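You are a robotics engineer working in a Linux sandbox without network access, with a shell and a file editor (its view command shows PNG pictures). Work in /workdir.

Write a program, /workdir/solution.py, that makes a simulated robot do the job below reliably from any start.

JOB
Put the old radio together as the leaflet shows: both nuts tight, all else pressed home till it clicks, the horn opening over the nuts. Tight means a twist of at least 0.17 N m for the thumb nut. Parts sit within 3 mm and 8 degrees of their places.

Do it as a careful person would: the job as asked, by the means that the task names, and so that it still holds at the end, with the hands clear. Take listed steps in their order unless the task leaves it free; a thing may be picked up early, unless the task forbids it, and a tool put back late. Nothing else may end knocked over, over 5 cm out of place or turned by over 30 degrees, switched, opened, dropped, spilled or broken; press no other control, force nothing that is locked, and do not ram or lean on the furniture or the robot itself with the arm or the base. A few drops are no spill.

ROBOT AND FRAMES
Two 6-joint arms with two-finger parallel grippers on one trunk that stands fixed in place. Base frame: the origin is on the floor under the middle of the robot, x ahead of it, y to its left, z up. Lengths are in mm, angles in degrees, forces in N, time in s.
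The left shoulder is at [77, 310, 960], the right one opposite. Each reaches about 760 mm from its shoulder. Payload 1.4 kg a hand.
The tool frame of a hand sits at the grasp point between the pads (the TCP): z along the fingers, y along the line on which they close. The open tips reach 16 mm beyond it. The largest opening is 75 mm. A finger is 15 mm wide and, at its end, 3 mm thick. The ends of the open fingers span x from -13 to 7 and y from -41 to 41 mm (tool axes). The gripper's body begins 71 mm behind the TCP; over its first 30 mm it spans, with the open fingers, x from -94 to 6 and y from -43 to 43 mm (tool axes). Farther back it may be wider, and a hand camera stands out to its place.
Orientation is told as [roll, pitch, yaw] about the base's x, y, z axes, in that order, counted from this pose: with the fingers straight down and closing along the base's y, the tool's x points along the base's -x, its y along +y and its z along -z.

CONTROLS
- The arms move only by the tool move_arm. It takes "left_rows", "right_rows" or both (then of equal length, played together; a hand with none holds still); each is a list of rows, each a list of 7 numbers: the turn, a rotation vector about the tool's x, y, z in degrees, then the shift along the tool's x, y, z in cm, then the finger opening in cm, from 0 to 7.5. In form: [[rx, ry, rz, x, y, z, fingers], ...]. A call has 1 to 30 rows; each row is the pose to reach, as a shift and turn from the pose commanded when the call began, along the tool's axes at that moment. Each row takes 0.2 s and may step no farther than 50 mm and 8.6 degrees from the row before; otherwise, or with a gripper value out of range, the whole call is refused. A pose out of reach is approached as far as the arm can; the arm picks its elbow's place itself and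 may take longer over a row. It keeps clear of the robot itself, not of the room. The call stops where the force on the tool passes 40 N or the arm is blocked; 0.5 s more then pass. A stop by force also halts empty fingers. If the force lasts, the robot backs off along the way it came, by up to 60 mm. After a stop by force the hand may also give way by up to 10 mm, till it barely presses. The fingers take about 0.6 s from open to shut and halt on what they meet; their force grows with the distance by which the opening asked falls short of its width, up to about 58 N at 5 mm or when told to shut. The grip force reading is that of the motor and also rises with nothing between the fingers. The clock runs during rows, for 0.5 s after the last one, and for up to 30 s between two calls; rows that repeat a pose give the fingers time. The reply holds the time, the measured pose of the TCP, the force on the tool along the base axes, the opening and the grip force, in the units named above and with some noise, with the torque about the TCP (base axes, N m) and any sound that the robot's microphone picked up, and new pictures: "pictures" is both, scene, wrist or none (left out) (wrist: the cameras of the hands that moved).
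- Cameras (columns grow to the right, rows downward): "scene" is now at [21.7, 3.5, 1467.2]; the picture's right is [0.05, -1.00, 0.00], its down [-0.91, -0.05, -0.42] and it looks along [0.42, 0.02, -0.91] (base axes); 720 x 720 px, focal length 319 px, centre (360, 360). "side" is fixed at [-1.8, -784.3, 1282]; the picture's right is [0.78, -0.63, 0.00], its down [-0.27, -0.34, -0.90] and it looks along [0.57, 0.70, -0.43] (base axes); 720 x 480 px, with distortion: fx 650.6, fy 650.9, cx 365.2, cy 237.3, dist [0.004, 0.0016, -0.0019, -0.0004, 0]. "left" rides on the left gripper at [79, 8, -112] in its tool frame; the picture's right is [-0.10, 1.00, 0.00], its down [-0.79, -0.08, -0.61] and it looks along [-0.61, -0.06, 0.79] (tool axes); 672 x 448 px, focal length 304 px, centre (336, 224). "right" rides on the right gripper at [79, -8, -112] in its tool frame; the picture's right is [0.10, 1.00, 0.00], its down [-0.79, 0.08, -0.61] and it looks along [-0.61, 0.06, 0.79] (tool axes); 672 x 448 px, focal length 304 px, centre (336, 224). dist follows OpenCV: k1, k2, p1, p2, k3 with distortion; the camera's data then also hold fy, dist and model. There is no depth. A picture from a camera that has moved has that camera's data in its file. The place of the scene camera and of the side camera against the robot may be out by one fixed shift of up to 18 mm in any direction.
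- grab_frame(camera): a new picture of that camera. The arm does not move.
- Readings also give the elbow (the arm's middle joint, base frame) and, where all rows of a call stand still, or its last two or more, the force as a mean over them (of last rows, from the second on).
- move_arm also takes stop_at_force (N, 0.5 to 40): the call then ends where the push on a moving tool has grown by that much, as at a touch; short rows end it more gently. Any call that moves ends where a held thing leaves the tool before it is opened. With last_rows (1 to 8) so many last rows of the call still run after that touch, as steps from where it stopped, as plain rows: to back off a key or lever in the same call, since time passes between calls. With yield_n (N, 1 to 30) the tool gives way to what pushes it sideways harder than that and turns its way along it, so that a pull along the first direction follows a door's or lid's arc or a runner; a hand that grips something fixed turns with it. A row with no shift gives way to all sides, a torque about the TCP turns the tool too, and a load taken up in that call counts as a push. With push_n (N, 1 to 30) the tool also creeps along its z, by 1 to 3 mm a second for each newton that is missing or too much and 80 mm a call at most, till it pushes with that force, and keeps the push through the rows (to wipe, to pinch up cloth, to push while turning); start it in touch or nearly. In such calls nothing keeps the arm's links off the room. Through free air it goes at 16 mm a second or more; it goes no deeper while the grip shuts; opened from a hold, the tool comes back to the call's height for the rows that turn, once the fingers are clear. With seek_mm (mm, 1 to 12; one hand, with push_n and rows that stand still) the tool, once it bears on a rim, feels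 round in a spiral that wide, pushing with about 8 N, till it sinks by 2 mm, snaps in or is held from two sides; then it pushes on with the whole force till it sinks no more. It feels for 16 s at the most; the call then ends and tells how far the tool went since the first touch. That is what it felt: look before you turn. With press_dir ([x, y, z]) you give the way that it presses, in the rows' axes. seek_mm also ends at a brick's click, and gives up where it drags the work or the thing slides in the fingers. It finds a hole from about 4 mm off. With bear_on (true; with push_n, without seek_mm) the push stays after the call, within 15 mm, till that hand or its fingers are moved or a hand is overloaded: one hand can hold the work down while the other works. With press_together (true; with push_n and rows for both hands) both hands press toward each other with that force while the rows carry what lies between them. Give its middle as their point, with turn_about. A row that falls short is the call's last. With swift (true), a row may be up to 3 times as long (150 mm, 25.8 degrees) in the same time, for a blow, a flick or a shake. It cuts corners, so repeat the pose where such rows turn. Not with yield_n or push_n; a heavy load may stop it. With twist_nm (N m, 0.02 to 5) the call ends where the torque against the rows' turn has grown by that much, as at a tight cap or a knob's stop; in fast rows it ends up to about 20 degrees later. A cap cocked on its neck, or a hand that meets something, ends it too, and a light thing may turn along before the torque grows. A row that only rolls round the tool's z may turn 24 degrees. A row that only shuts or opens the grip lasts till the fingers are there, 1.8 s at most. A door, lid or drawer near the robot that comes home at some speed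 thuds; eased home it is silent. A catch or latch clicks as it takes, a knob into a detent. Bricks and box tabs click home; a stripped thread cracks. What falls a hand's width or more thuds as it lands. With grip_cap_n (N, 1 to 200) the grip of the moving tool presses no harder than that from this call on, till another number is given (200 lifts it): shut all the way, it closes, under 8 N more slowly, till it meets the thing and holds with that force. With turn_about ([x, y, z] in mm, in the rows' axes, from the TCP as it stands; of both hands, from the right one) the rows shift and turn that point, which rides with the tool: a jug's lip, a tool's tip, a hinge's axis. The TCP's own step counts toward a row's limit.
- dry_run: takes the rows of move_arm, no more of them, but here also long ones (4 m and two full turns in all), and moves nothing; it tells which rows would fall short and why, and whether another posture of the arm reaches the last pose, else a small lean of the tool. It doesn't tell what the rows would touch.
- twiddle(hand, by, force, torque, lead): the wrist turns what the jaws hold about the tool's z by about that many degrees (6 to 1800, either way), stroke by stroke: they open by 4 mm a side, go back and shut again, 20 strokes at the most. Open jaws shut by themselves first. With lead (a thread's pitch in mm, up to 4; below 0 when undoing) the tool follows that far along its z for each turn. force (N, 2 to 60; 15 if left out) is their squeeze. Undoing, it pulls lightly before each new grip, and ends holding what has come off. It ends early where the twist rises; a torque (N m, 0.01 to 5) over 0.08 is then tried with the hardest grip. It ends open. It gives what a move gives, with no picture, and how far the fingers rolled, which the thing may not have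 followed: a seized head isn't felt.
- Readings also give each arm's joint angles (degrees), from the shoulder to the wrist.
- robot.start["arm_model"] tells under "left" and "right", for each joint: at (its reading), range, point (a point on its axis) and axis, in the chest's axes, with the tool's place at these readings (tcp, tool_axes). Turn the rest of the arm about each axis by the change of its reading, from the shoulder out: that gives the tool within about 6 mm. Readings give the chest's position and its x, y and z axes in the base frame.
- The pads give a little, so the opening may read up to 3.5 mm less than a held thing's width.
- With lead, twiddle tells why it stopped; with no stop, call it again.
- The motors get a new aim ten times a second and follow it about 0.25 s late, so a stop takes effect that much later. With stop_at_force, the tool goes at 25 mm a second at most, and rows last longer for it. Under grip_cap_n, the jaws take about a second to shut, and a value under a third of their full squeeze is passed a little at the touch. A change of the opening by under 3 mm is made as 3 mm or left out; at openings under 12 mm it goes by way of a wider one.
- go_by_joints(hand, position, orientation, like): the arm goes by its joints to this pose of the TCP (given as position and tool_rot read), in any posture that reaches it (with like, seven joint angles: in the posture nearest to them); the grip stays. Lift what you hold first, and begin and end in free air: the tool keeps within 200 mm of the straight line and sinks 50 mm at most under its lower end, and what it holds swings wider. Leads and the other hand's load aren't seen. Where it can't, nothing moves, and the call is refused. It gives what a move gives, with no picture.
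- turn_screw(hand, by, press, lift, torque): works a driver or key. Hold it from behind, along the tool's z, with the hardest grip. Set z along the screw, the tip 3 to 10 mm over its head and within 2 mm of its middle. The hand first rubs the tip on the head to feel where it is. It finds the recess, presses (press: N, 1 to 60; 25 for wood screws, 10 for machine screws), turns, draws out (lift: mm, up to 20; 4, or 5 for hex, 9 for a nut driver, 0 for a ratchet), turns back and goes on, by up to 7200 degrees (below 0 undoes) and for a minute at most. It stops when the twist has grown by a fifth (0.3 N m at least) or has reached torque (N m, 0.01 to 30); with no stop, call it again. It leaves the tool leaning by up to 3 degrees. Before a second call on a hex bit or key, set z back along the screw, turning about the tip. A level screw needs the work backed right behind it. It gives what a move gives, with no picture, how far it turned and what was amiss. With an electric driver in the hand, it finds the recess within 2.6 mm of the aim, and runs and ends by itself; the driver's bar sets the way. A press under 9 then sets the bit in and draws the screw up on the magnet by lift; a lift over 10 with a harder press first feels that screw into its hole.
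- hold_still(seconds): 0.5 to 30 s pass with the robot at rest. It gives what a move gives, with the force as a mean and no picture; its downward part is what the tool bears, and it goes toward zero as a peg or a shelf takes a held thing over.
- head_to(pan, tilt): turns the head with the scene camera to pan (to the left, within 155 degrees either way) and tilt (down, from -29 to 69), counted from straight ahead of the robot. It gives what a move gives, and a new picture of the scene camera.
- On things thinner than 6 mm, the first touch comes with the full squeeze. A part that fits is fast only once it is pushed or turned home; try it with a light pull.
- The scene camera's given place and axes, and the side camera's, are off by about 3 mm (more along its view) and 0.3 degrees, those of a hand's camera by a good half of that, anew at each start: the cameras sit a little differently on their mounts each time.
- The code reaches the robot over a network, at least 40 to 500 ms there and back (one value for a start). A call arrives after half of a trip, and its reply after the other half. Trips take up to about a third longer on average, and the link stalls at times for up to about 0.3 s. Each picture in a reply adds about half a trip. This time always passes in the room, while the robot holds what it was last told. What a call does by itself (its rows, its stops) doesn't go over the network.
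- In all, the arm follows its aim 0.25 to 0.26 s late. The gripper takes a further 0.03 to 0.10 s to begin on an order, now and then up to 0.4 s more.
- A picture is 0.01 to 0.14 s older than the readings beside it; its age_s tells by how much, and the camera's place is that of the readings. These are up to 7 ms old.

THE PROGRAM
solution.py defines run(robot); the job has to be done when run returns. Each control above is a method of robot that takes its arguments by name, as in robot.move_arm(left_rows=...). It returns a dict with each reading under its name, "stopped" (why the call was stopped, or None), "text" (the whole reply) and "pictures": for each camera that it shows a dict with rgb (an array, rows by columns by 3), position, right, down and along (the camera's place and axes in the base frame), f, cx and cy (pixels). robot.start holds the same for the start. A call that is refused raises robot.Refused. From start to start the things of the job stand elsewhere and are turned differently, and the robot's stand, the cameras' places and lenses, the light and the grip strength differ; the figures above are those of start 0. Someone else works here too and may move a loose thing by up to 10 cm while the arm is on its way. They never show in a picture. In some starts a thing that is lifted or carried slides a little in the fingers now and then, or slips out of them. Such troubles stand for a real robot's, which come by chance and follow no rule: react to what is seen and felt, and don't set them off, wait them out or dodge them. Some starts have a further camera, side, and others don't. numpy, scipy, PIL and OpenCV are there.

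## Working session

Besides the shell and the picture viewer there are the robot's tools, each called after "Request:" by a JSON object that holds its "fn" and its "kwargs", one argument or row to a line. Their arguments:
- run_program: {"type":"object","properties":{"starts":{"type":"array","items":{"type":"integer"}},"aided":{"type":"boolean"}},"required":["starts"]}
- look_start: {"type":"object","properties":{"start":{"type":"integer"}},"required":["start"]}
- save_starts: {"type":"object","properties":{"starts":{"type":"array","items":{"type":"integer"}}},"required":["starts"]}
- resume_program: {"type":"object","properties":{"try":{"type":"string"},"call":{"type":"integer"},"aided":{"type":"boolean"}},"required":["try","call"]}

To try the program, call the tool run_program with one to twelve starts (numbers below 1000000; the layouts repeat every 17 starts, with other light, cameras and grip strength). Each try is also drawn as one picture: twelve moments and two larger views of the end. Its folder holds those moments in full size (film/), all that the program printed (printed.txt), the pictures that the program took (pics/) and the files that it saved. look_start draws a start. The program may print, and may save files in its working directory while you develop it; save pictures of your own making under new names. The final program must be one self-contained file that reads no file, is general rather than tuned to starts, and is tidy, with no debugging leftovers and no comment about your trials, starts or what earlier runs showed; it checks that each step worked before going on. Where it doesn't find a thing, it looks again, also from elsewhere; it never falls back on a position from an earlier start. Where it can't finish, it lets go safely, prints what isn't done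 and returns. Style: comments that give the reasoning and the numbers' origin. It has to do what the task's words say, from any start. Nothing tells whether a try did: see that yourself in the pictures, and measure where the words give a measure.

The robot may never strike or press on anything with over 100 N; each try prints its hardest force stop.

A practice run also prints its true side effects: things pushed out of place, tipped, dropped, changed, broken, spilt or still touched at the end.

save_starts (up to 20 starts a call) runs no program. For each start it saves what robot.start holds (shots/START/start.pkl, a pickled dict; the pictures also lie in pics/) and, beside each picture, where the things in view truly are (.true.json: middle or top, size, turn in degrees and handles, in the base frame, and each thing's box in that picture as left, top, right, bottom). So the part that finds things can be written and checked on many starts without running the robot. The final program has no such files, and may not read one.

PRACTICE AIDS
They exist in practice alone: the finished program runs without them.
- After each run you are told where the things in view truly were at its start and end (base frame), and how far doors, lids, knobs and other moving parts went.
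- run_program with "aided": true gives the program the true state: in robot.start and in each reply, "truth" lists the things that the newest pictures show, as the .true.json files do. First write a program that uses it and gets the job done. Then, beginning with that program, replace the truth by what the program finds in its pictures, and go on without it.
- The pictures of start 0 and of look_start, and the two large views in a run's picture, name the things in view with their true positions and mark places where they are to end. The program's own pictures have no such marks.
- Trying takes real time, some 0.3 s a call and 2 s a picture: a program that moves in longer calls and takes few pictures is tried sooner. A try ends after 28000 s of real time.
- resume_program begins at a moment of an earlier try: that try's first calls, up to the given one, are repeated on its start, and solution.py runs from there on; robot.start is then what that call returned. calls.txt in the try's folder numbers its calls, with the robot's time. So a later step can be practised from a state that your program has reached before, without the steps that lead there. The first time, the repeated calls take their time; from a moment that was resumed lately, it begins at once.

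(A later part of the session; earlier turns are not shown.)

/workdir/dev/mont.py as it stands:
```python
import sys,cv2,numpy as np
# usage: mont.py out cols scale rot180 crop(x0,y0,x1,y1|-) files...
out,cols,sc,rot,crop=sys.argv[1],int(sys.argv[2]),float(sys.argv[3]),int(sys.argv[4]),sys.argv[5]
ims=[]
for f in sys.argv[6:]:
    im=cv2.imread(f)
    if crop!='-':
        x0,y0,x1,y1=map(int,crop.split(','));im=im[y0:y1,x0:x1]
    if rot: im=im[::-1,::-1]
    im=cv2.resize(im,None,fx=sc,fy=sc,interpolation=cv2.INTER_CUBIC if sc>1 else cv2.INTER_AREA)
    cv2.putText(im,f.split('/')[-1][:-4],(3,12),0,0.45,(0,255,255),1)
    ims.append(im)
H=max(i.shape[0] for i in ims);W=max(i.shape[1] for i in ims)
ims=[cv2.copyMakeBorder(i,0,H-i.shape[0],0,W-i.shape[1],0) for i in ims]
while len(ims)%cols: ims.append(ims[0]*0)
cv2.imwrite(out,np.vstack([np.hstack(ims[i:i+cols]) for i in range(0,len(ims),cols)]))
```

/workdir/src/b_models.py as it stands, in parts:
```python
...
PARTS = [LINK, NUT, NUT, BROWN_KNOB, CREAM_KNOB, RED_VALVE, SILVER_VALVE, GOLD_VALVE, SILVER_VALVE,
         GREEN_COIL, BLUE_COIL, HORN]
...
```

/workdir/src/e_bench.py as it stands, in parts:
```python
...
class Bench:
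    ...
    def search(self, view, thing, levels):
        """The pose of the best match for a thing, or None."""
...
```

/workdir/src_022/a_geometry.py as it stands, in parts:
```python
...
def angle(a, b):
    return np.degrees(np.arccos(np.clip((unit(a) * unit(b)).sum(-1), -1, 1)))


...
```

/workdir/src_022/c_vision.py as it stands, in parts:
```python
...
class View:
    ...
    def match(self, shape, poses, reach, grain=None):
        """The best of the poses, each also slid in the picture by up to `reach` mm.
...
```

```bash
cd /workdir; sed -n 277,392p runs/023_start44/log.txt | cut -c1-190
```

```text
 490.1 PLAN thumb nut R grip 18 at [ 1. -0. 21.] z [0.0, -0.0, -1.0] cost 7.3 take 1.3 put 4.8 final
 493.6    look 191
 493.7    loose #138 0.97 [ 440.5 -245.9  748.5] z [-0.0, 0.0, 1.0]
 493.7   take thumb nut [-0.1  1.6  0. ] [ 0.2 -0.1 -0. ]
 494.7   at grip thumb nut [ 0.1 -0.6 -0.2] [ 0.  -0.1  0. ]
 495.6   gripped right gap 23.8 thumb nut 24.80
 498.0    look 195
 498.1    held #139 0.96 35.41 [ 444.  -244.9  783.7] z [0.0, 0.0, 1.0]
 505.7    look 198
 505.9    held #140 0.98 41.39 [ 494.5 -129.   839.6] z [0.0, -0.01, 1.0]
 506.6    socket #141 0.78 [535.5  18.  811.4] z [0.0, -0.0, 1.0]
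 506.6   line up right gap 23.8 [-1.4 -0.4  9.4] [-0.2 -0.4 -0. ] [ 3.1  2.6 -1.4] [ 0.  -0.2  0. ]
 510.4    look 200
 510.5    held #142 0.91 34.23 [ 493.3 -128.2  831.6] z [-0.0, 0.01, 1.0]
 511.0    socket #143 0.76 [536.3  16.2 811.1] z [0.0, -0.0, 1.0]
 511.0   line up right gap 23.8 [ 1.5 -1.   1.4] [ 0.   0.4 -0. ] [ 1.5  3.5 -1.4] [ 0.1 -0.1 -0.4]
 511.0   lined up: tilt 0 eye [ 60.2 -46.8 147.6] gap 23.8
 511.0 STATE lined2 call 200
 515.6     push (4.5,) -> [-0.9  1.1  7.8] turn [-0.1  0.2  0.2] F [3.4, 1.9, 3.9] T [0.03, -0.04, 0.01] lag [-0.   0.2  0.4  0.1  1.1  0.2] 
 523.6     push ('turned', 181) -> [0.2 0.2 7. ] turn [  -0.2   -0.4 -179.7] F [6.8, 3.9, 4.8] T [-0.28, 0.38, 0.05] lag [-0.   0.2  0.2 -0.2 -0.7  0.3] 
 525.3     push ('pulled', np.float64(2.6949737563147664)) -> [-0.2  0.9  9.7] turn [  -0.1   -0.5 -179.5] F [-0.7, 0.5, -10.6] T [0.2, 0.15, -0.01] lag [-0.1 -0.3 -0.8  0.9  0.3 -0.1] 
 529.5    look 209
 530.1    socket #144 0.76 [537.9  17.3 811.1] z [0.01, -0.0, 1.0]
 530.1    seated #145 0.87 [ 493.6 -128.   826. ] z [0.0, -0.0, 1.0]
 530.1 FITTED thumb nut rel [2.  0.7 8.5] [-0.3  0.2 -0.1] truth [([492.0, -136.0, 824.0], 85.0, 0)]
 530.1 STATE done2 call 209
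 530.2 PLAN thumb nut R grip 13 at [-6.3  0.  18.6] z [0.77, -0.0, -0.64] cost 5.5 take 4.7 put 4.7 final
 534.0    look 211
 534.7    socket #146 0.82 [537.3  18.1 812. ] z [0.0, -0.0, 1.0]
 537.3   regrip 0 right gap 23.8 [-2.7  0.5 -0.7] [ 0.1  0.  -0.2] [-3.2, -0.6, 1.8]
 547.4   wring 135 right gap 23.8 [0.1 0.  0.1] [-3.5, -3.8, 1.4] 60.10 
 549.4   nut turned 316 tight 0 []
 552.9   regrip 1 right gap 23.8 [-2.7  0.5 -0.7] [ 0.1  0.  -0.2] [-4.4, 0.4, 1.3]
 561.6   wring 135 right gap 23.8 [0.2 0.  0. ] [-5.3, -4.2, 4.0] 60.30 
 564.0   nut turned 451 tight 0 []
 567.2   regrip 2 right gap 23.8 [-2.7  0.5 -0.7] [ 0.1  0.  -0.2] [1.5, 0.0, 2.1]
 575.7   wring 135 right gap 23.8 [0.3 0.1 0. ] [-4.8, -3.0, 4.4] 60.10 
 578.0   nut turned 586 tight 0 []
 580.5    look 230
 581.2    socket #147 0.76 [537.   18.4 811.1] z [0.0, -0.0, 1.0]
 583.4   regrip 3 right gap 23.8 [-3.   0.9 -1.5] [ 0.1  0.1 -0.1] [3.5, -1.4, 3.4]
 593.5   wring 135 right gap 23.8 [-0.1 -0.   0. ] [-2.3, -3.3, -3.0] 59.90 
 595.8   nut turned 721 tight 0 []
 599.1   regrip 4 right gap 23.8 [-3.   0.9 -1.5] [ 0.1  0.1 -0.1] [5.1, -1.2, 1.9]
 607.2   wring 135 right gap 23.8 [-0.1 -0.1  0.1] [-2.4, -4.3, -1.7] 60.20 
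 609.5   nut turned 856 tight 0 []
 613.0   regrip 5 right gap 23.8 [-3.   0.9 -1.5] [ 0.1  0.1 -0.1] [-1.9, -0.4, 1.4]
 622.7   wring 135 right gap 23.8 [-0.  -0.   0.1] [-2.0, -3.9, -1.3] 60.00 
 626.5   nut turned 991 tight 0 []
 629.6    look 249
 630.3    socket #148 0.77 [535.7  19.1 810.8] z [0.0, -0.0, 1.0]
 633.2   regrip 6 right gap 23.8 [-4.3  1.5 -1.8] [ 0.   0.1 -0.1] [-3.7, -0.3, 3.2]
 644.1   wring 135 right gap 23.8 [0.1 0.  0. ] [-5.0, -3.5, 1.9] 60.40 
 646.7   nut turned 1126 tight 0 []
 650.8   regrip 7 right gap 23.8 [-4.3  1.5 -1.8] [ 0.   0.1 -0.1] [-4.4, -0.4, 3.1]
 660.4   wring 135 right gap 23.4 [0.1 0.  0. ] [-4.5, -4.1, 2.3] 59.80 
 663.0   nut turned 1261 tight 0 []
 666.5   regrip 8 right gap 23.4 [-4.3  1.5 -1.8] [ 0.   0.1 -0.1] [0.9, -0.1, 2.1]
 678.3   wring 135 right gap 23.4 [ 0.1 -0.2  0.1] [-4.8, -4.5, -0.3] 60.40 
 682.7   nut turned 1396 tight 0 []
 686.6    look 268
 687.2    socket #149 0.77 [536.   17.9 810.7] z [0.0, 0.0, 1.0]
 690.2   regrip 9 right gap 23.4 [-4.   0.3 -1.9] [-0.   0.  -0.5] [-3.4, 0.1, 2.1]
 702.0   wring 135 right gap 23.4 [0.1 0.  0. ] [-3.4, -3.7, 1.2] 60.50 
 706.4   nut turned 1531 tight 0 []
 711.1   regrip 10 right gap 23.4 [-4.   0.3 -1.9] [-0.   0.  -0.5] [-5.6, 0.3, 0.1]
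 720.7   call 277 STOPPED stopped in row 18 (right hand): the torque grew by the amount asked; the commanded pose is now the measured one
 720.7   wring 107 right gap 23.4 [ 0.   0.4 -0.1] [3.2, 1.9, 1.3] 60.00 
 723.0   wring 110 right gap 23.0 [ 0.9 -0.4  1. ] [-4.7, -8.1, 1.9] 60.20 
 730.3   nut turned 1641 tight 1 [([485.0, -135.0, 820.0], 58.0, 0)]
 733.0    look 283
 733.7    socket #150 0.64 [532.1  14.3 811.8] z [0.0, 0.0, 1.0]
 733.7   SETBACK the hand has no room to turn it
 735.4 PLAN thumb nut R grip 18 at [ 1. -0. 21.] z [0.0, -0.0, -1.0] cost 6.3 take 4.8 put 4.8 final
 738.0    look 286
 738.9    socket #151 0.80 [531.6  18.5 810.8] z [0.0, 0.0, 1.0]
 738.9   SETBACK the hand has no room to turn it
 739.0 PLAN thumb nut R grip 14 at [-5.   0.  19.5] z [0.64, -0.0, -0.77] cost 8.0 take 4.6 put 4.6 final
 742.0    look 288
 742.8    socket #152 0.81 [532.9  17.6 811.5] z [0.0, -0.0, 1.0]
 746.4   regrip 0 right gap 23.8 [-7.1  0.1 -1.1] [ 0.1  0.  -1.4] [1.6, -0.2, 2.0]
 766.0   wring 180 right gap 23.8 [-0.2  0.4  0.1] [-1.6, -3.7, -0.1] 59.90 
 769.6   nut turned 1821 tight 0 [([485.0, -135.0, 820.0], -121.0, 0)]
 774.9   regrip 1 right gap 23.8 [-7.1  0.1 -1.1] [ 0.1  0.  -1.4] [2.5, 0.2, 2.1]
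 795.1   wring 180 right gap 23.8 [-0.1  0.2  0.1] [-4.9, -4.5, 0.0] 59.80 
 798.8   nut turned 2001 tight 0 [([485.0, -135.0, 819.0], 60.0, 0)]
 803.8   regrip 2 right gap 23.8 [-7.1  0.1 -1.1] [ 0.1  0.  -1.4] [1.5, 0.1, 2.6]
 817.3   call 305 STOPPED stopped in row 26 (right hand): the torque grew by the amount asked; the commanded pose is now the measured one
 817.3   wring 164 right gap 23.8 [-0.   0.2 -0.1] [4.4, 5.0, 2.6] 60.10 
 819.1   wring 167 right gap 23.8 [-0.1  0.4 -0. ] [5.6, 3.2, 2.8] 60.20 
 820.8   wring 170 right gap 23.8 [-0.1  0.3  0.1] [-0.3, -0.8, 1.9] 60.20 
 822.9   wring 173 right gap 23.8 [-0.1  0.1  0.2] [-4.3, -4.2, 0.3] 59.80 
 825.2   wring 176 right gap 23.8 [-0.   0.1  0.2] [-4.5, -5.3, 0.2] 60.10 
 827.3   wring 179 right gap 23.8 [-0.1  0.2  0.2] [-6.2, -4.1, 0.2] 59.90 
 829.5   call 311 STOPPED stopped in row 3 (right hand): the torque grew by the amount asked; the commanded pose is now the measured one
 829.5   wring 179 right gap 23.8 [-0. -0. -0.] [-2.4, -0.4, -0.2] 59.50 
 831.4   wring 180 right gap 23.8 [-0.1  0.1  0.2] [-4.5, -3.8, 0.0] 60.00 
 835.3   nut turned 2181 tight 0 [([485.0, -135.0, 819.0], -119.0, 0)]
 839.2    look 317
 840.1    socket #153 0.80 [531.9  18.2 810.8] z [0.0, -0.0, 1.0]
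 840.1   SETBACK the hand has no room to turn it
 842.1 PLAN thumb nut R grip 21 at [ 5.4 -0.  19.3] z [-0.5, 0.0, -0.87] cost 8.5 take 7.4 put 7.4 final
 846.2    look 320
 847.2    socket #154 0.73 [531.9  17.2 810.9] z [0.01, -0.0, 1.0]
 847.2   SETBACK the hand has no room to turn it
 847.3 PLAN thumb nut R grip 16 at [-2.1  0.  20.8] z [0.34, -0.0, -0.94] cost 9.6 take 3.3 put 3.3 final
 853.3    look 322
 854.2    socket #155 0.82 [530.7  19.8 811.7] z [0.0, -0.0, 1.0]
 854.2   SETBACK the hand has no room to turn it
 854.4 PLAN thumb nut R grip 20 at [ 4.  -0.  20.1] z [-0.34, 0.0, -0.94] cost 11.0 take 6.9 put 6.9 final
 859.1    look 324
 860.1    socket #156 0.61 [533.2  16.9 812.4] z [0.01, 0.01, 1.0]
 860.1   SETBACK the hand has no room to turn it
 860.1 RESULT 2 False
 860.1 STEP 3 brown knob
 866.9 survey #157 cabinet [536.1  17.5 812.6] [ 0.  -0.  -1.7] []
```

```bash
cd /workdir; grep -n "PLAN\|SETBACK\|RESULT\|STOPPED" runs/023_start47/log.txt | cut -c1-170 | sed -n 8,80p
```

```text
208: 445.5 PLAN thumb nut R grip 16 at [-2.1  0.  20.8] z [0.34, -0.0, -0.94] cost 5.3 take 1.4 put 3.9 final
238: 486.1 PLAN thumb nut R grip 16 at [-2.1  0.  20.8] z [0.34, -0.0, -0.94] cost 3.9 take 3.9 put 3.9 final
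297: 749.7   call 312 STOPPED stopped in row 10 (right hand): the torque grew by the amount asked; the commanded pose is now the measured one
304: 760.7   call 318 STOPPED stopped in row 3 (right hand): the torque grew by the amount asked; the commanded pose is now the measured one
314: 780.6 RESULT 2 True
325: 791.1 PLAN brown knob R grip 6 at [-4.3  0.  22.2] z [0.64, -0.0, -0.77] cost 4.5 take 1.8 put 2.7 final
371: 850.5 RESULT 3 True
384: 862.2 PLAN cream knob R grip 10 at [-2.8  0.  22.8] z [0.5, -0.0, -0.87] cost 3.4 take 1.3 put 2.1 final
428: 918.4 RESULT 4 True
445: 930.1 PLAN red valve L grip 23 at [ 3.1 -0.  51.6] z [-0.77, 0.0, -0.64] cost 4.9 take 2.2 put 2.7 final
453: 940.8   call 403 STOPPED stopped in row 5 (left hand): the held thing left the tool; the commanded pose is now the measured one
454: 940.8   SETBACK the arm was stopped on its way
465: 951.7 PLAN red valve L grip 55 at [ 8.2 -0.  81.3] z [-0.77, 0.0, -0.64] cost 11.0 take 4.7 put 5.7 final
706:1273.9   SETBACK it did not find its hole
726:1300.7 PLAN red valve L grip 12 at [-3.5  0.  51. ] z [0.87, -0.0, -0.5] cost 3.9 take 1.5 put 2.4 final
771:1368.0 RESULT 5 True
787:1379.4 PLAN silver valve L grip 25 at [ 3.8 -0.  50.4] z [-0.94, 0.0, -0.34] cost 12.3 take 1.2 put 1.5 spare
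799:1390.8   call 576 STOPPED stopped in row 7 (left hand): the held thing left the tool; the commanded pose is now the measured one
800:1390.8   SETBACK the arm was stopped on its way
815:1400.7 PLAN silver valve L grip 8 at [-3.9  0.  48.3] z [0.98, -0.0, 0.17] cost 13.5 take 1.5 put 1.6 spare
849:1426.5 PLAN silver valve L grip 13 at [-3.1  0.  51.6] z [0.77, -0.0, -0.64] cost 3.5 take 1.6 put 1.8 final
890:1481.6 RESULT 6 True
912:1492.7 PLAN gold valve L grip 13 at [-3.1  0.  51.6] z [0.77, -0.0, -0.64] cost 5.8 take 4.0 put 1.7 final
949:1552.7 RESULT 7 True
979:1566.0 PLAN silver valve L grip 23 at [ 3.1 -0.  51.6] z [-0.77, 0.0, -0.64] cost 10.2 take 1.8 put 0.7 spare
1008:1593.9 PLAN silver valve L grip 14 at [-2.6  0.  52.1] z [0.64, -0.0, -0.77] cost 1.5 take 0.5 put 0.9 final
1061:1679.5 RESULT 8 True
1078:1691.0 PLAN green coil L grip 185 at [10.5 -0.  57.2] z [-0.77, 0.0, -0.64] cost 5.7 take 3.7 put 2.0 final
1087:1703.0   call 714 STOPPED stopped in row 13 (left hand): the held thing left the tool; the commanded pose is now the measured one
1088:1703.0   SETBACK the arm was stopped on its way
1120:1715.8 PLAN green coil L grip 75 at [-12.    0.   16.8] z [0.94, -0.0, 0.34] cost 17.1 take 2.1 put 2.2 spare
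1150:1738.7 PLAN green coil L grip 186 at [11.4 -0.  55.3] z [-0.87, 0.0, -0.5] cost 7.4 take 2.9 put 2.7 final
1185:1788.1 RESULT 9 True
1216:1801.6 PLAN blue coil L grip 77 at [-12.   0.  21.] z [1.0, -0.0, 0.0] cost 21.5 take 1.9 put 1.9 spare
1224:1809.1   call 766 STOPPED stopped in row 5 (left hand): the held thing left the tool; the commanded pose is now the measured one
1225:1809.1   SETBACK it slipped out of the fingers
1247:1820.3 PLAN blue coil L grip 75 at [-12.    0.   16.8] z [0.94, -0.0, 0.34] cost 22.5 take 2.0 put 2.2 spare
1273:1842.5 PLAN blue coil L grip 207 at [-9.4 -2.6 58.3] z [0.87, 0.17, -0.47] cost 11.6 take 2.6 put 8.8 final
1321:1901.9 RESULT 10 True
1352:1921.0 PLAN horn R grip 512 at [-36.9   3.1 123. ] z [0.45, 0.45, -0.77] cost 28.4 take 4.0 put 1.4 spare
1396:1952.3 PLAN horn R grip 191 at [ 0.   0.2 46.8] z [-0.0, -0.77, -0.64] cost 6.2 take 1.1 put 5.2 final
1456:2046.0 RESULT 11 True
```

```bash
cd /workdir; sed -n 465,530p runs/023_start47/log.txt | cut -c1-200; sed -n 465,706p runs/023_start47/log.txt | grep seen | cut -c1-60 | paste - - -
```

```text
 951.7 PLAN red valve L grip 55 at [ 8.2 -0.  81.3] z [-0.77, 0.0, -0.64] cost 11.0 take 4.7 put 5.7 final
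 954.5    look 410
 954.6    loose #169 0.89 [587.9 295.1 766.3] z [-0.96, 0.24, 0.11]
 954.6   take red valve [-0.7 -1.8  1.5] [-0.7 -0.3 -1. ]
 956.1   at grip red valve [ 1.7 -0.1  0.1] [-0.1  0.3 -0.2]
 956.9   at grip red valve [ 0.7 -0.1  0. ] [0.1 0.4 0. ]
 957.9   gripped left gap 20.4 red valve 21.60
 960.3    look 415
 960.5    held #170 0.92 88.17 [589.1 297.3 801.9] z [-0.97, 0.23, 0.06]
 966.7    look 417
 966.9    held #171 0.95 72.70 [560.  241.5 832.3] z [0.02, -0.04, 1.0]
 967.0    socket #172 0.87 [514.6 106.1 818.4] z [-0.0, -0.0, 1.0]
 967.0   line up left gap 20.4 [ 0.8 -1.4 10.7] [ 0.8 -2.7  0. ] [ 0.5  1.4 -0.6] [-0.3  0.1 -0.3]
 972.2    look 419
 972.4    held #173 0.58 54.11 [561.6 239.  824. ] z [-0.05, 0.04, 1.0]
 972.4    held #174 0.67 72.76 [555.1 255.3 815.9] z [0.06, -0.23, 0.97]
 972.4   slid [17.4  0.1 -5.5] [  0.5 -16.6   0.1]
 972.5    socket #175 0.86 [514.3 103.6 819. ] z [-0.01, 0.0, 1.0]
 972.5   line up left gap 20.4 [17.9 -0.7 -6.3] [  0.3 -13.9   0. ] [-2.   2.2 -0.1] [-0.3  0.1  0.2]
 979.0    look 421
 979.2    held #176 0.57 90.68 [558.3 241.1 822. ] z [-0.0, -0.04, 1.0]
 979.2    held #177 0.55 98.39 [559.5 239.4 815.5] z [0.01, -0.08, 1.0]
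 979.3    socket #178 0.94 [513.9 103.6 819. ] z [-0.0, -0.0, 1.0]
 979.3   line up left gap 20.4 [ 3.3 -0.6 -0.6] [-0.5 -2.1  0. ] [-1.9  2.4  0.2] [-0.3 -0.1  0.1]
 984.2    look 423
 984.4    held #179 0.40 81.82 [558.4 236.4 822.7] z [-0.01, 0.01, 1.0]
 984.4    held #180 0.78 104.91 [568.7 211.7 816.5] z [-0.11, 0.24, 0.96]
 984.4   slid [-24.5  -4.2  -7.4] [-2.6 12.8  1.5]
 984.5    socket #181 0.92 [514.  103.6 819.3] z [-0.0, -0.0, 1.0]
 984.5   line up left gap 20.4 [-27.8  -2.5  -6.2] [-2.  15.1 -0. ] [-1.9  2.4  0.4] [-0.2 -0.   1.6]
 991.0   lined up: tilt 54 eye [-20.7  59.9 244.2] gap 20.4
 991.0 STATE lined5 call 424
 995.1     dip [0. 0.] -> [ 0.4  0.3 -9.1] turn [ 0.4 -0.   0. ] F [-0.2, 0.3, 1.6] T [0.01, 0.02, 0.01] lag [ 0.1  0.3  0.   0.2 -0.2  0.2] 
 996.8     light [0. 0.] -> [ -0.4   5.4 -17.3] turn [1.9 0.5 0.3] F [4.8, 2.1, 1.2] T [0.12, 0.06, -0.01] lag [ 0.1  0.5 -0.3  0.6  0.4  0.6] 
 997.9    look 427
 998.6    socket #182 0.86 [514.  104.  818.2] z [-0.0, -0.0, 1.0]
 998.6   seen [ -0.3   5.  -16. ]
1005.3    look 429
1005.5    held #183 0.66 80.47 [559.4 239.4 821.7] z [-0.01, -0.02, 1.0]
1005.5    held #184 0.69 88.77 [558.5 240.  814.9] z [0.01, -0.06, 1.0]
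1005.6    socket #185 0.92 [514.2 104.  819.3] z [-0.01, 0.0, 1.0]
1005.6   line up left gap 20.4 [ 1.1 -0.9 -0.7] [-0.7 -0.9 -0. ] [-1.7  2.1  0.1] [-0.3  0.1  1.4]
1005.6   lined up: tilt 53 eye [-20.4  55.8 244.8] gap 20.4
1010.6     dip [1.7 0. ] -> [ 0.9 -2.  -9.1] turn [-0.  -0.5  0.1] F [-2.3, -1.2, 0.8] T [0.05, 0.02, 0.01] lag [ 0.   0.6 -0.8  1.  -0.1  0. ] 
1012.7     light [1.7 0. ] -> [  0.2   2.4 -17.4] turn [ 1.5  0.2 -0.1] F [3.1, 1.8, 1.4] T [0.06, 0.1, 0.0] lag [-0.   0.1  0.1  0.2  1.  -0.1] 
1013.8    look 432
1013.9    socket #186 0.89 [514.  103.9 818.3] z [-0.0, -0.0, 1.0]
1013.9   seen [  0.5   2.4 -16.5]
1019.8    look 434
1020.0    held #187 0.68 79.87 [558.8 238.1 821.9] z [-0.0, -0.0, 1.0]
1020.0    held #188 0.78 93.73 [557.4 238.2 815. ] z [0.03, -0.04, 1.0]
1020.0   slid [ 0.6  0.8 -7.5] [ 0.5 -3.   0.2]
1020.1    socket #189 0.93 [514.3 103.6 818.8] z [-0.0, -0.0, 1.0]
1020.1   line up left gap 20.4 [ 0.7  1.3 -7.1] [ 1.2 -2.8  0. ] [-1.9  2.2 -0.1] [-0.3  0.   1.9]
1026.1    look 436
1026.2    held #190 0.76 96.25 [558.4 238.7 823.2] z [-0.01, 0.01, 1.0]
1026.2    held #191 0.80 106.82 [566.1 215.6 815.4] z [-0.07, 0.23, 0.97]
1026.3    socket #192 0.95 [514.2 104.1 819.1] z [-0.0, -0.0, 1.0]
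1026.3   line up left gap 20.4 [0.4 0.2 0.8] [0.  0.4 0. ] [-1.4  2.2  0. ] [-0.2  0.   2.1]
1026.3   lined up: tilt 57 eye [-26.5  69.1 248.3] gap 20.4
1032.3     dip [-1.7  0. ] -> [-0.6  1.2 -8.6] turn [-0.2  0.1 -0.1] F [-3.6, -2.8, -0.4] T [-0.04, -0.01, 0.01] lag [ 0.  -0.   0.4 -0.4  0.3 -0.3] 
1034.8     light [-1.7  0. ] -> [ -2.8   6.7 -18.9] turn [ 2.1  0.7 -0.3] F [-3.8, -2.2, -0.4] T [0.01, 0.0, -0.01] lag [ 0.1 -0.   0.5 -0.5  0.3 -0.3] 
1036.0    look 439
1036.1    socket #193 0.90 [513.6 103.7 818.3] z [-0.0, -0.0, 1.0]
1036.1   seen [ -2.4   7.1 -18. ]
1043.7    look 441
 998.6   seen [ -0.3   5.  -16. ]	1013.9   seen [  0.5   2.4 -16.5]	1036.1   seen [ -2.4   7.1 -18. ]
1052.1   seen [  2.4   5.4 -17.6]	1067.8   seen [ -3.2   5.8 -17.7]	1083.6   seen [ -1.5   5.6 -17.6]
1097.6   seen [ -4.    3.3 -16.8]	1111.4   seen [  0.2   3.1 -18.4]	1126.0   seen [ -3.8   7.7 -19.3]
1140.6   seen [  0.9   6.3 -18.9]	1155.8   seen [ -4.9   4.2 -18.6]	1171.0   seen [ -0.7   8.4 -17.6]
1186.4   seen [ -1.8   1.6 -16.9]	1203.8   seen [ -1.7   4.6 -17.6]	1217.1   seen [ -3.8   9.2 -18.9]
1242.3   seen [ -0.3   3.6 -18.3]	1251.8   seen [ -4.9   6.5 -15.8]	1261.2   seen [  1.    7.9 -16.6]
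1270.6   seen [ -5.8   4.  -17.9]		
```

```bash
cd /workdir; R=runs/023_start47/o; python dev/mont.py v/m1.jpg 4 1 0 - $R/0170_* $R/0171_* $R/0173_* $R/0174_* $R/0176_* $R/0177_* $R/0179_* $R/0180_* $R/0183_* $R/0187_* $R/0188_* $R/0190_*; grep -h " slid " runs/019_*/log.txt runs/02[0-3]_*/log.txt | wc -l; for d in runs/019_* runs/023_*; do awk -v d=$d '/PLAN/{p=$3" "$4" "$5" "$6" "$7} / slid /{print d, p, $0}' $d/log.txt; done
```

```text
41
runs/019_start34 silver valve L grip 14 1339.6   slid [0.9 0.1 3.3] [ 0.8 -0.8 -0.8]
runs/019_start34 green coil L grip 257 1715.2   slid [-0.2 -8.2  2.3] [-6.5 -0.5 -0.4]
runs/019_start34 green coil L grip 174 1752.2   slid [ 2.2 -0.5 -2.6] [ 0.1 -2.9  0.4]
runs/019_start34 blue coil L grip 174 1831.8   slid [ 2.3 -2.4 -1.7] [-2.1 -1.5 -0.5]
runs/019_start34 horn R grip 244 at 1992.6   slid [-8.2  0.3  0. ] [0.7 2.1 0.9]
runs/019_start35 silver valve L grip 12 1392.1   slid [-2.3 -1.3  0.9] [-1.2 -3.7  2.5]
runs/019_start35 silver valve L grip 13 1635.1   slid [-1.1 -0.8 -0.9] [-0.3 -1.  -2.2]
runs/019_start35 blue coil L grip 207 1804.3   slid [ 1.7  1.1 -1.6] [ 1.5 -1.9 -1. ]
runs/019_start35 horn R grip 392 at 1864.9   slid [-24.2 -11.7 -15.7] [-4.3  9.7  0.9]
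runs/019_start35 horn R grip 191 at 2180.8   slid [-1.  -0.6  0.4] [-0.1  1.4 -0.1]
runs/019_start36 silver valve L grip 13 1783.5   slid [-0.3  0.  -1.5] [-0.  -1.6  0.6]
runs/019_start36 blue coil R grip 174 2150.8   slid [-7.6 -1.8 -2.8] [-2.4  9.8  4.1]
runs/019_start36 blue coil R grip 174 2162.6   slid [6.1 0.1 1.1] [ 1.  -3.8 -1.6]
runs/019_start36 horn R grip 722 at 2242.8   slid [ 1.1  3.6 -1.3] [ 2.  -0.6 -2.2]
runs/019_start37 brown knob L grip 8 1426.9   slid [1.  0.2 1.4] [ 0.  -0.2  0.4]
runs/019_start37 silver valve R grip 13 2123.4   slid [-3.7 -3.  -1.2] [-4.2  2.3  1. ]
runs/019_start37 blue coil L grip 207 2318.8   slid [ 2.3  1.1 -2.4] [ 0.7 -0.7 -0.8]
runs/023_start44 silver valve R grip 22 1423.2   slid [2.4 1.2 0.8] [ 0.4 -0.5 -1.3]
runs/023_start45 silver valve L grip 13 1377.3   slid [ 1.8 -0.4 -2.1] [-0.4 -0.7  2.6]
runs/023_start45 silver valve L grip 13 1581.5   slid [-0.2  0.1 -2.2] [ 0.1  0.  -2.1]
runs/023_start45 horn R grip 443 at 1832.3   slid [ 4.2  6.6 -3.2] [ 2.1 -3.9  2.9]
runs/023_start45 horn R grip 554 at 1864.6   slid [ 2.9 -5.6 -1.2] [ 5.5 -3.8 -1. ]
runs/023_start46 cream knob R grip 12  849.9   slid [-0.2  0.4  1.7] [0.2 2.  0.3]
runs/023_start46 silver valve L grip 14 1016.8   slid [ 1.3 -2.6  1. ] [-2.9  0.7 -0.9]
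runs/023_start46 silver valve L grip 23 1182.2   slid [ 1.9  0.9 -2.2] [ 1.1 -0.9  1.1]
runs/023_start46 horn R grip 286 at 1582.2   slid [-2.1  4.4 -0.5] [ 2.3 -0.1  2.2]
runs/023_start47 brown knob R grip 6  810.1   slid [-0.8  0.1 -0.9] [-0.  -1.7  1. ]
runs/023_start47 red valve L grip 55  972.4   slid [17.4  0.1 -5.5] [  0.5 -16.6   0.1]
runs/023_start47 red valve L grip 55  984.4   slid [-24.5  -4.2  -7.4] [-2.6 12.8  1.5]
runs/023_start47 red valve L grip 55 1020.0   slid [ 0.6  0.8 -7.5] [ 0.5 -3.   0.2]
runs/023_start47 red valve L grip 55 1192.1   slid [-24.7  -1.7  -9.4] [-1.1 13.5 -0.5]
runs/023_start47 silver valve L grip 14 1643.5   slid [2.2 0.1 0.8] [ 0.2  1.1 -1.2]
```

View /workdir/v/m1.jpg

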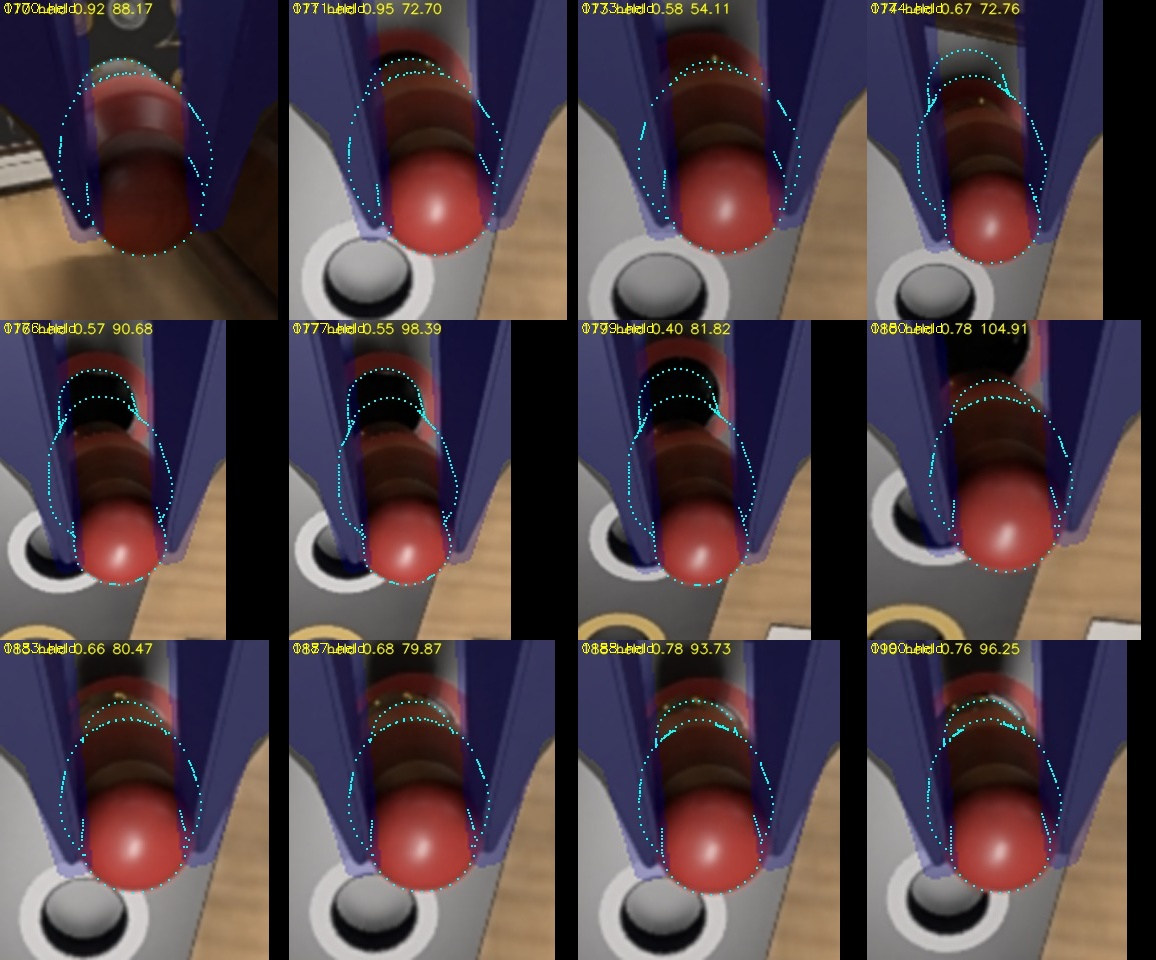

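```bash
cd /workdir; cat > dev/t42.py <<'EOF'
"""per final move: dips needed"""
exec(open('/workdir/dev/lib.py').read())
import re,collections
K={k.name:k for k in PARTS};R=collections.defaultdict(list)
for d in sorted(sum([glob.glob(p) for p in sys.argv[1:]],[])):
    cur=None
    for l in open(d+'/log.txt'):
        m=re.match(r'\s*[\d.]+ PLAN (.*) ([LR]) grip (\d+) at (\[.*?\]) z (\[.*?\]).*(final|spare)',l)
        if m: cur=dict(k=m[1],at=np.array(m[4][1:-1].split(),float),z=np.array(eval(m[5])),n=0,d=d[5:8]+d[14:],eye=None,res='') if m[6]=='final' else None
        if cur is None: continue
        if 'lined up' in l:
            if cur['n']==0: R[cur['k']].append(cur);cur['eye']=np.array(re.search(r'eye \[(.*?)\]',l)[1].split(),float);cur['tilt']=l.split('tilt')[1].split()[0]
            cur['n']+=1
        if 'SETBACK' in l: cur['res']=l.split('SETBACK')[1].strip()[:22];cur=None
for k,rs in R.items():
    print(k)
    rs.sort(key=lambda r:angle(r['eye'],Z))
    print('   ',' | '.join('%.0f° t%s h%.0f n%d%s'%(angle(r['eye'],Z),r['tilt'],r['at'][2],r['n'],' !'+r['res'] if r['res'] else '') for r in rs))
EOF
python dev/t42.py 'runs/01[689]_*' 'runs/023_*'
```

```text
link
    36° t10 h22 n1 | 36° t10 h22 n1 | 36° t10 h22 n1 | 36° t10 h22 n1 | 36° t10 h22 n1 | 44° t18 h22 n1 | 44° t19 h22 n1 | 45° t19 h22 n1 | 46° t19 h22 n1 | 46° t19 h22 n1 | 63° t40 h21 n1
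thumb nut
    27° t0 h21 n1 | 35° t9 h21 n1 !the fingers did not cl | 37° t10 h21 n1 | 38° t11 h21 n2 | 44° t19 h21 n1 | 45° t19 h21 n1 | 45° t20 h21 n1 | 45° t20 h21 n1 | 45° t20 h21 n1 | 46° t20 h21 n1 | 46° t21 h21 n1 | 46° t20 h21 n1 | 46° t21 h21 n1 | 46° t21 h21 n1 | 46° t21 h21 n1 | 46° t21 h21 n1 | 47° t20 h21 n1 | 47° t21 h21 n1 | 47° t20 h21 n1 | 48° t21 h21 n1 | 55° t31 h20 n6 | 55° t30 h20 n1 !the fingers did not cl | 62° t40 h20 n1 | 73° t51 h19 n1
brown knob
    11° t20 h22 n2 | 43° t21 h23 n1 | 43° t19 h23 n1 | 44° t20 h23 n1 | 45° t20 h23 n1 | 53° t28 h23 n1 | 53° t30 h23 n1 | 53° t29 h23 n1 | 53° t30 h23 n8 | 54° t29 h23 n1 | 60° t40 h22 n1 | 60° t39 h22 n1
cream knob
    36° t10 h23 n1 | 38° t12 h23 n1 | 44° t21 h23 n1 | 44° t21 h23 n1 | 46° t23 h23 n1 | 46° t21 h23 n1 | 47° t22 h23 n1 | 47° t23 h23 n1 | 53° t30 h23 n1 | 53° t31 h23 n1 | 54° t31 h23 n1 | 64° t41 h22 n1
red valve
    12° t51 h52 n1 | 13° t51 h52 n1 | 15° t54 h81 n19 !it did not find its ho | 19° t61 h51 n1 | 19° t61 h51 n1 | 19° t62 h51 n1 | 19° t61 h51 n2 | 52° t41 h52 n1 | 60° t49 h52 n1 | 60° t49 h52 n1 | 60° t48 h52 n1 | 67° t71 h82 n1 !its place is not to be | 68° t59 h51 n1 | 72° t62 h51 n1
silver valve
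    5° t40 h52 n2 | 50° t38 h52 n2 | 51° t39 h52 n1 !it did not click | 52° t40 h52 n1 | 53° t41 h52 n1 | 53° t40 h52 n2 | 53° t39 h52 n1 !no hand can take it as | 56° t40 h52 n1 | 58° t59 h83 n1 | 59° t48 h52 n1 | 59° t49 h52 n1 | 59° t49 h52 n1 | 59° t48 h52 n1 | 60° t50 h52 n1 | 60° t50 h52 n1 | 60° t50 h52 n1 | 60° t52 h52 n1 | 61° t50 h52 n1 | 61° t49 h52 n1 | 61° t53 h52 n1 | 62° t50 h52 n1 | 63° t52 h52 n1 | 65° t56 h51 n1 | 70° t60 h51 n1 | 72° t63 h51 n1 !no hand can take it as
gold valve
    4° t40 h52 n1 | 11° t50 h52 n5 !it did not find its ho | 12° t50 h52 n3 | 52° t41 h52 n1 | 58° t48 h52 n1 | 58° t49 h52 n1 | 58° t48 h52 n1 | 59° t51 h52 n1 | 59° t49 h52 n2 | 60° t49 h52 n1 | 60° t49 h52 n1 | 66° t58 h51 n1 | 68° t60 h51 n1
blue coil
    20° t60 h55 n1 | 64° t60 h58 n1 | 64° t58 h59 n1 !no hand can take it as | 65° t57 h59 n3 | 65° t62 h58 n1 | 65° t57 h59 n1 | 65° t61 h58 n1 | 65° t59 h59 n1 | 66° t62 h58 n3 | 66° t58 h59 n1 | 67° t59 h59 n1 | 68° t60 h59 n1 | 68° t63 h58 n1 | 68° t61 h59 n1 | 71° t65 h58 n1 | 72° t66 h59 n1
green coil
    13° t50 h57 n1 | 19° t60 h55 n1 | 19° t59 h55 n1 | 21° t60 h55 n1 | 26° t61 h52 n1 !it did not click | 26° t69 h53 n1 !it did not click | 26° t70 h53 n1 | 27° t70 h53 n1 | 28° t71 h53 n1 | 31° t71 h53 n2 | 37° t70 h54 n5 !it did not find its ho | 55° t55 h59 n1 !it did not click | 65° t61 h58 n1 | 65° t57 h59 n1 | 66° t62 h58 n1 | 66° t61 h58 n1 | 67° t60 h59 n1
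horn
    10° t50 h47 n1 | 10° t49 h47 n1 !its plug is not to be  | 10° t50 h47 n1 | 11° t50 h47 n1 !its plug is not to be  | 12° t50 h47 n1 !its plug is not to be  | 21° t32 h148 n2 !it did not click | 25° t36 h148 n1 !it did not click | 26° t41 h148 n1 !it did not click | 26° t41 h148 n1 !it did not click | 27° t41 h148 n1 !it did not click | 27° t41 h148 n1 !it did not click | 31° t54 h150 n1 !a move was refused (ro | 31° t54 h150 n1 | 32° t63 h150 n1 | 32° t67 h150 n1 | 33° t68 h150 n1 !a move was refused (ro | 33° t80 h150 n1 | 36° t78 h150 n1 | 53° t80 h146 n1 | 67° t75 h76 n1
```

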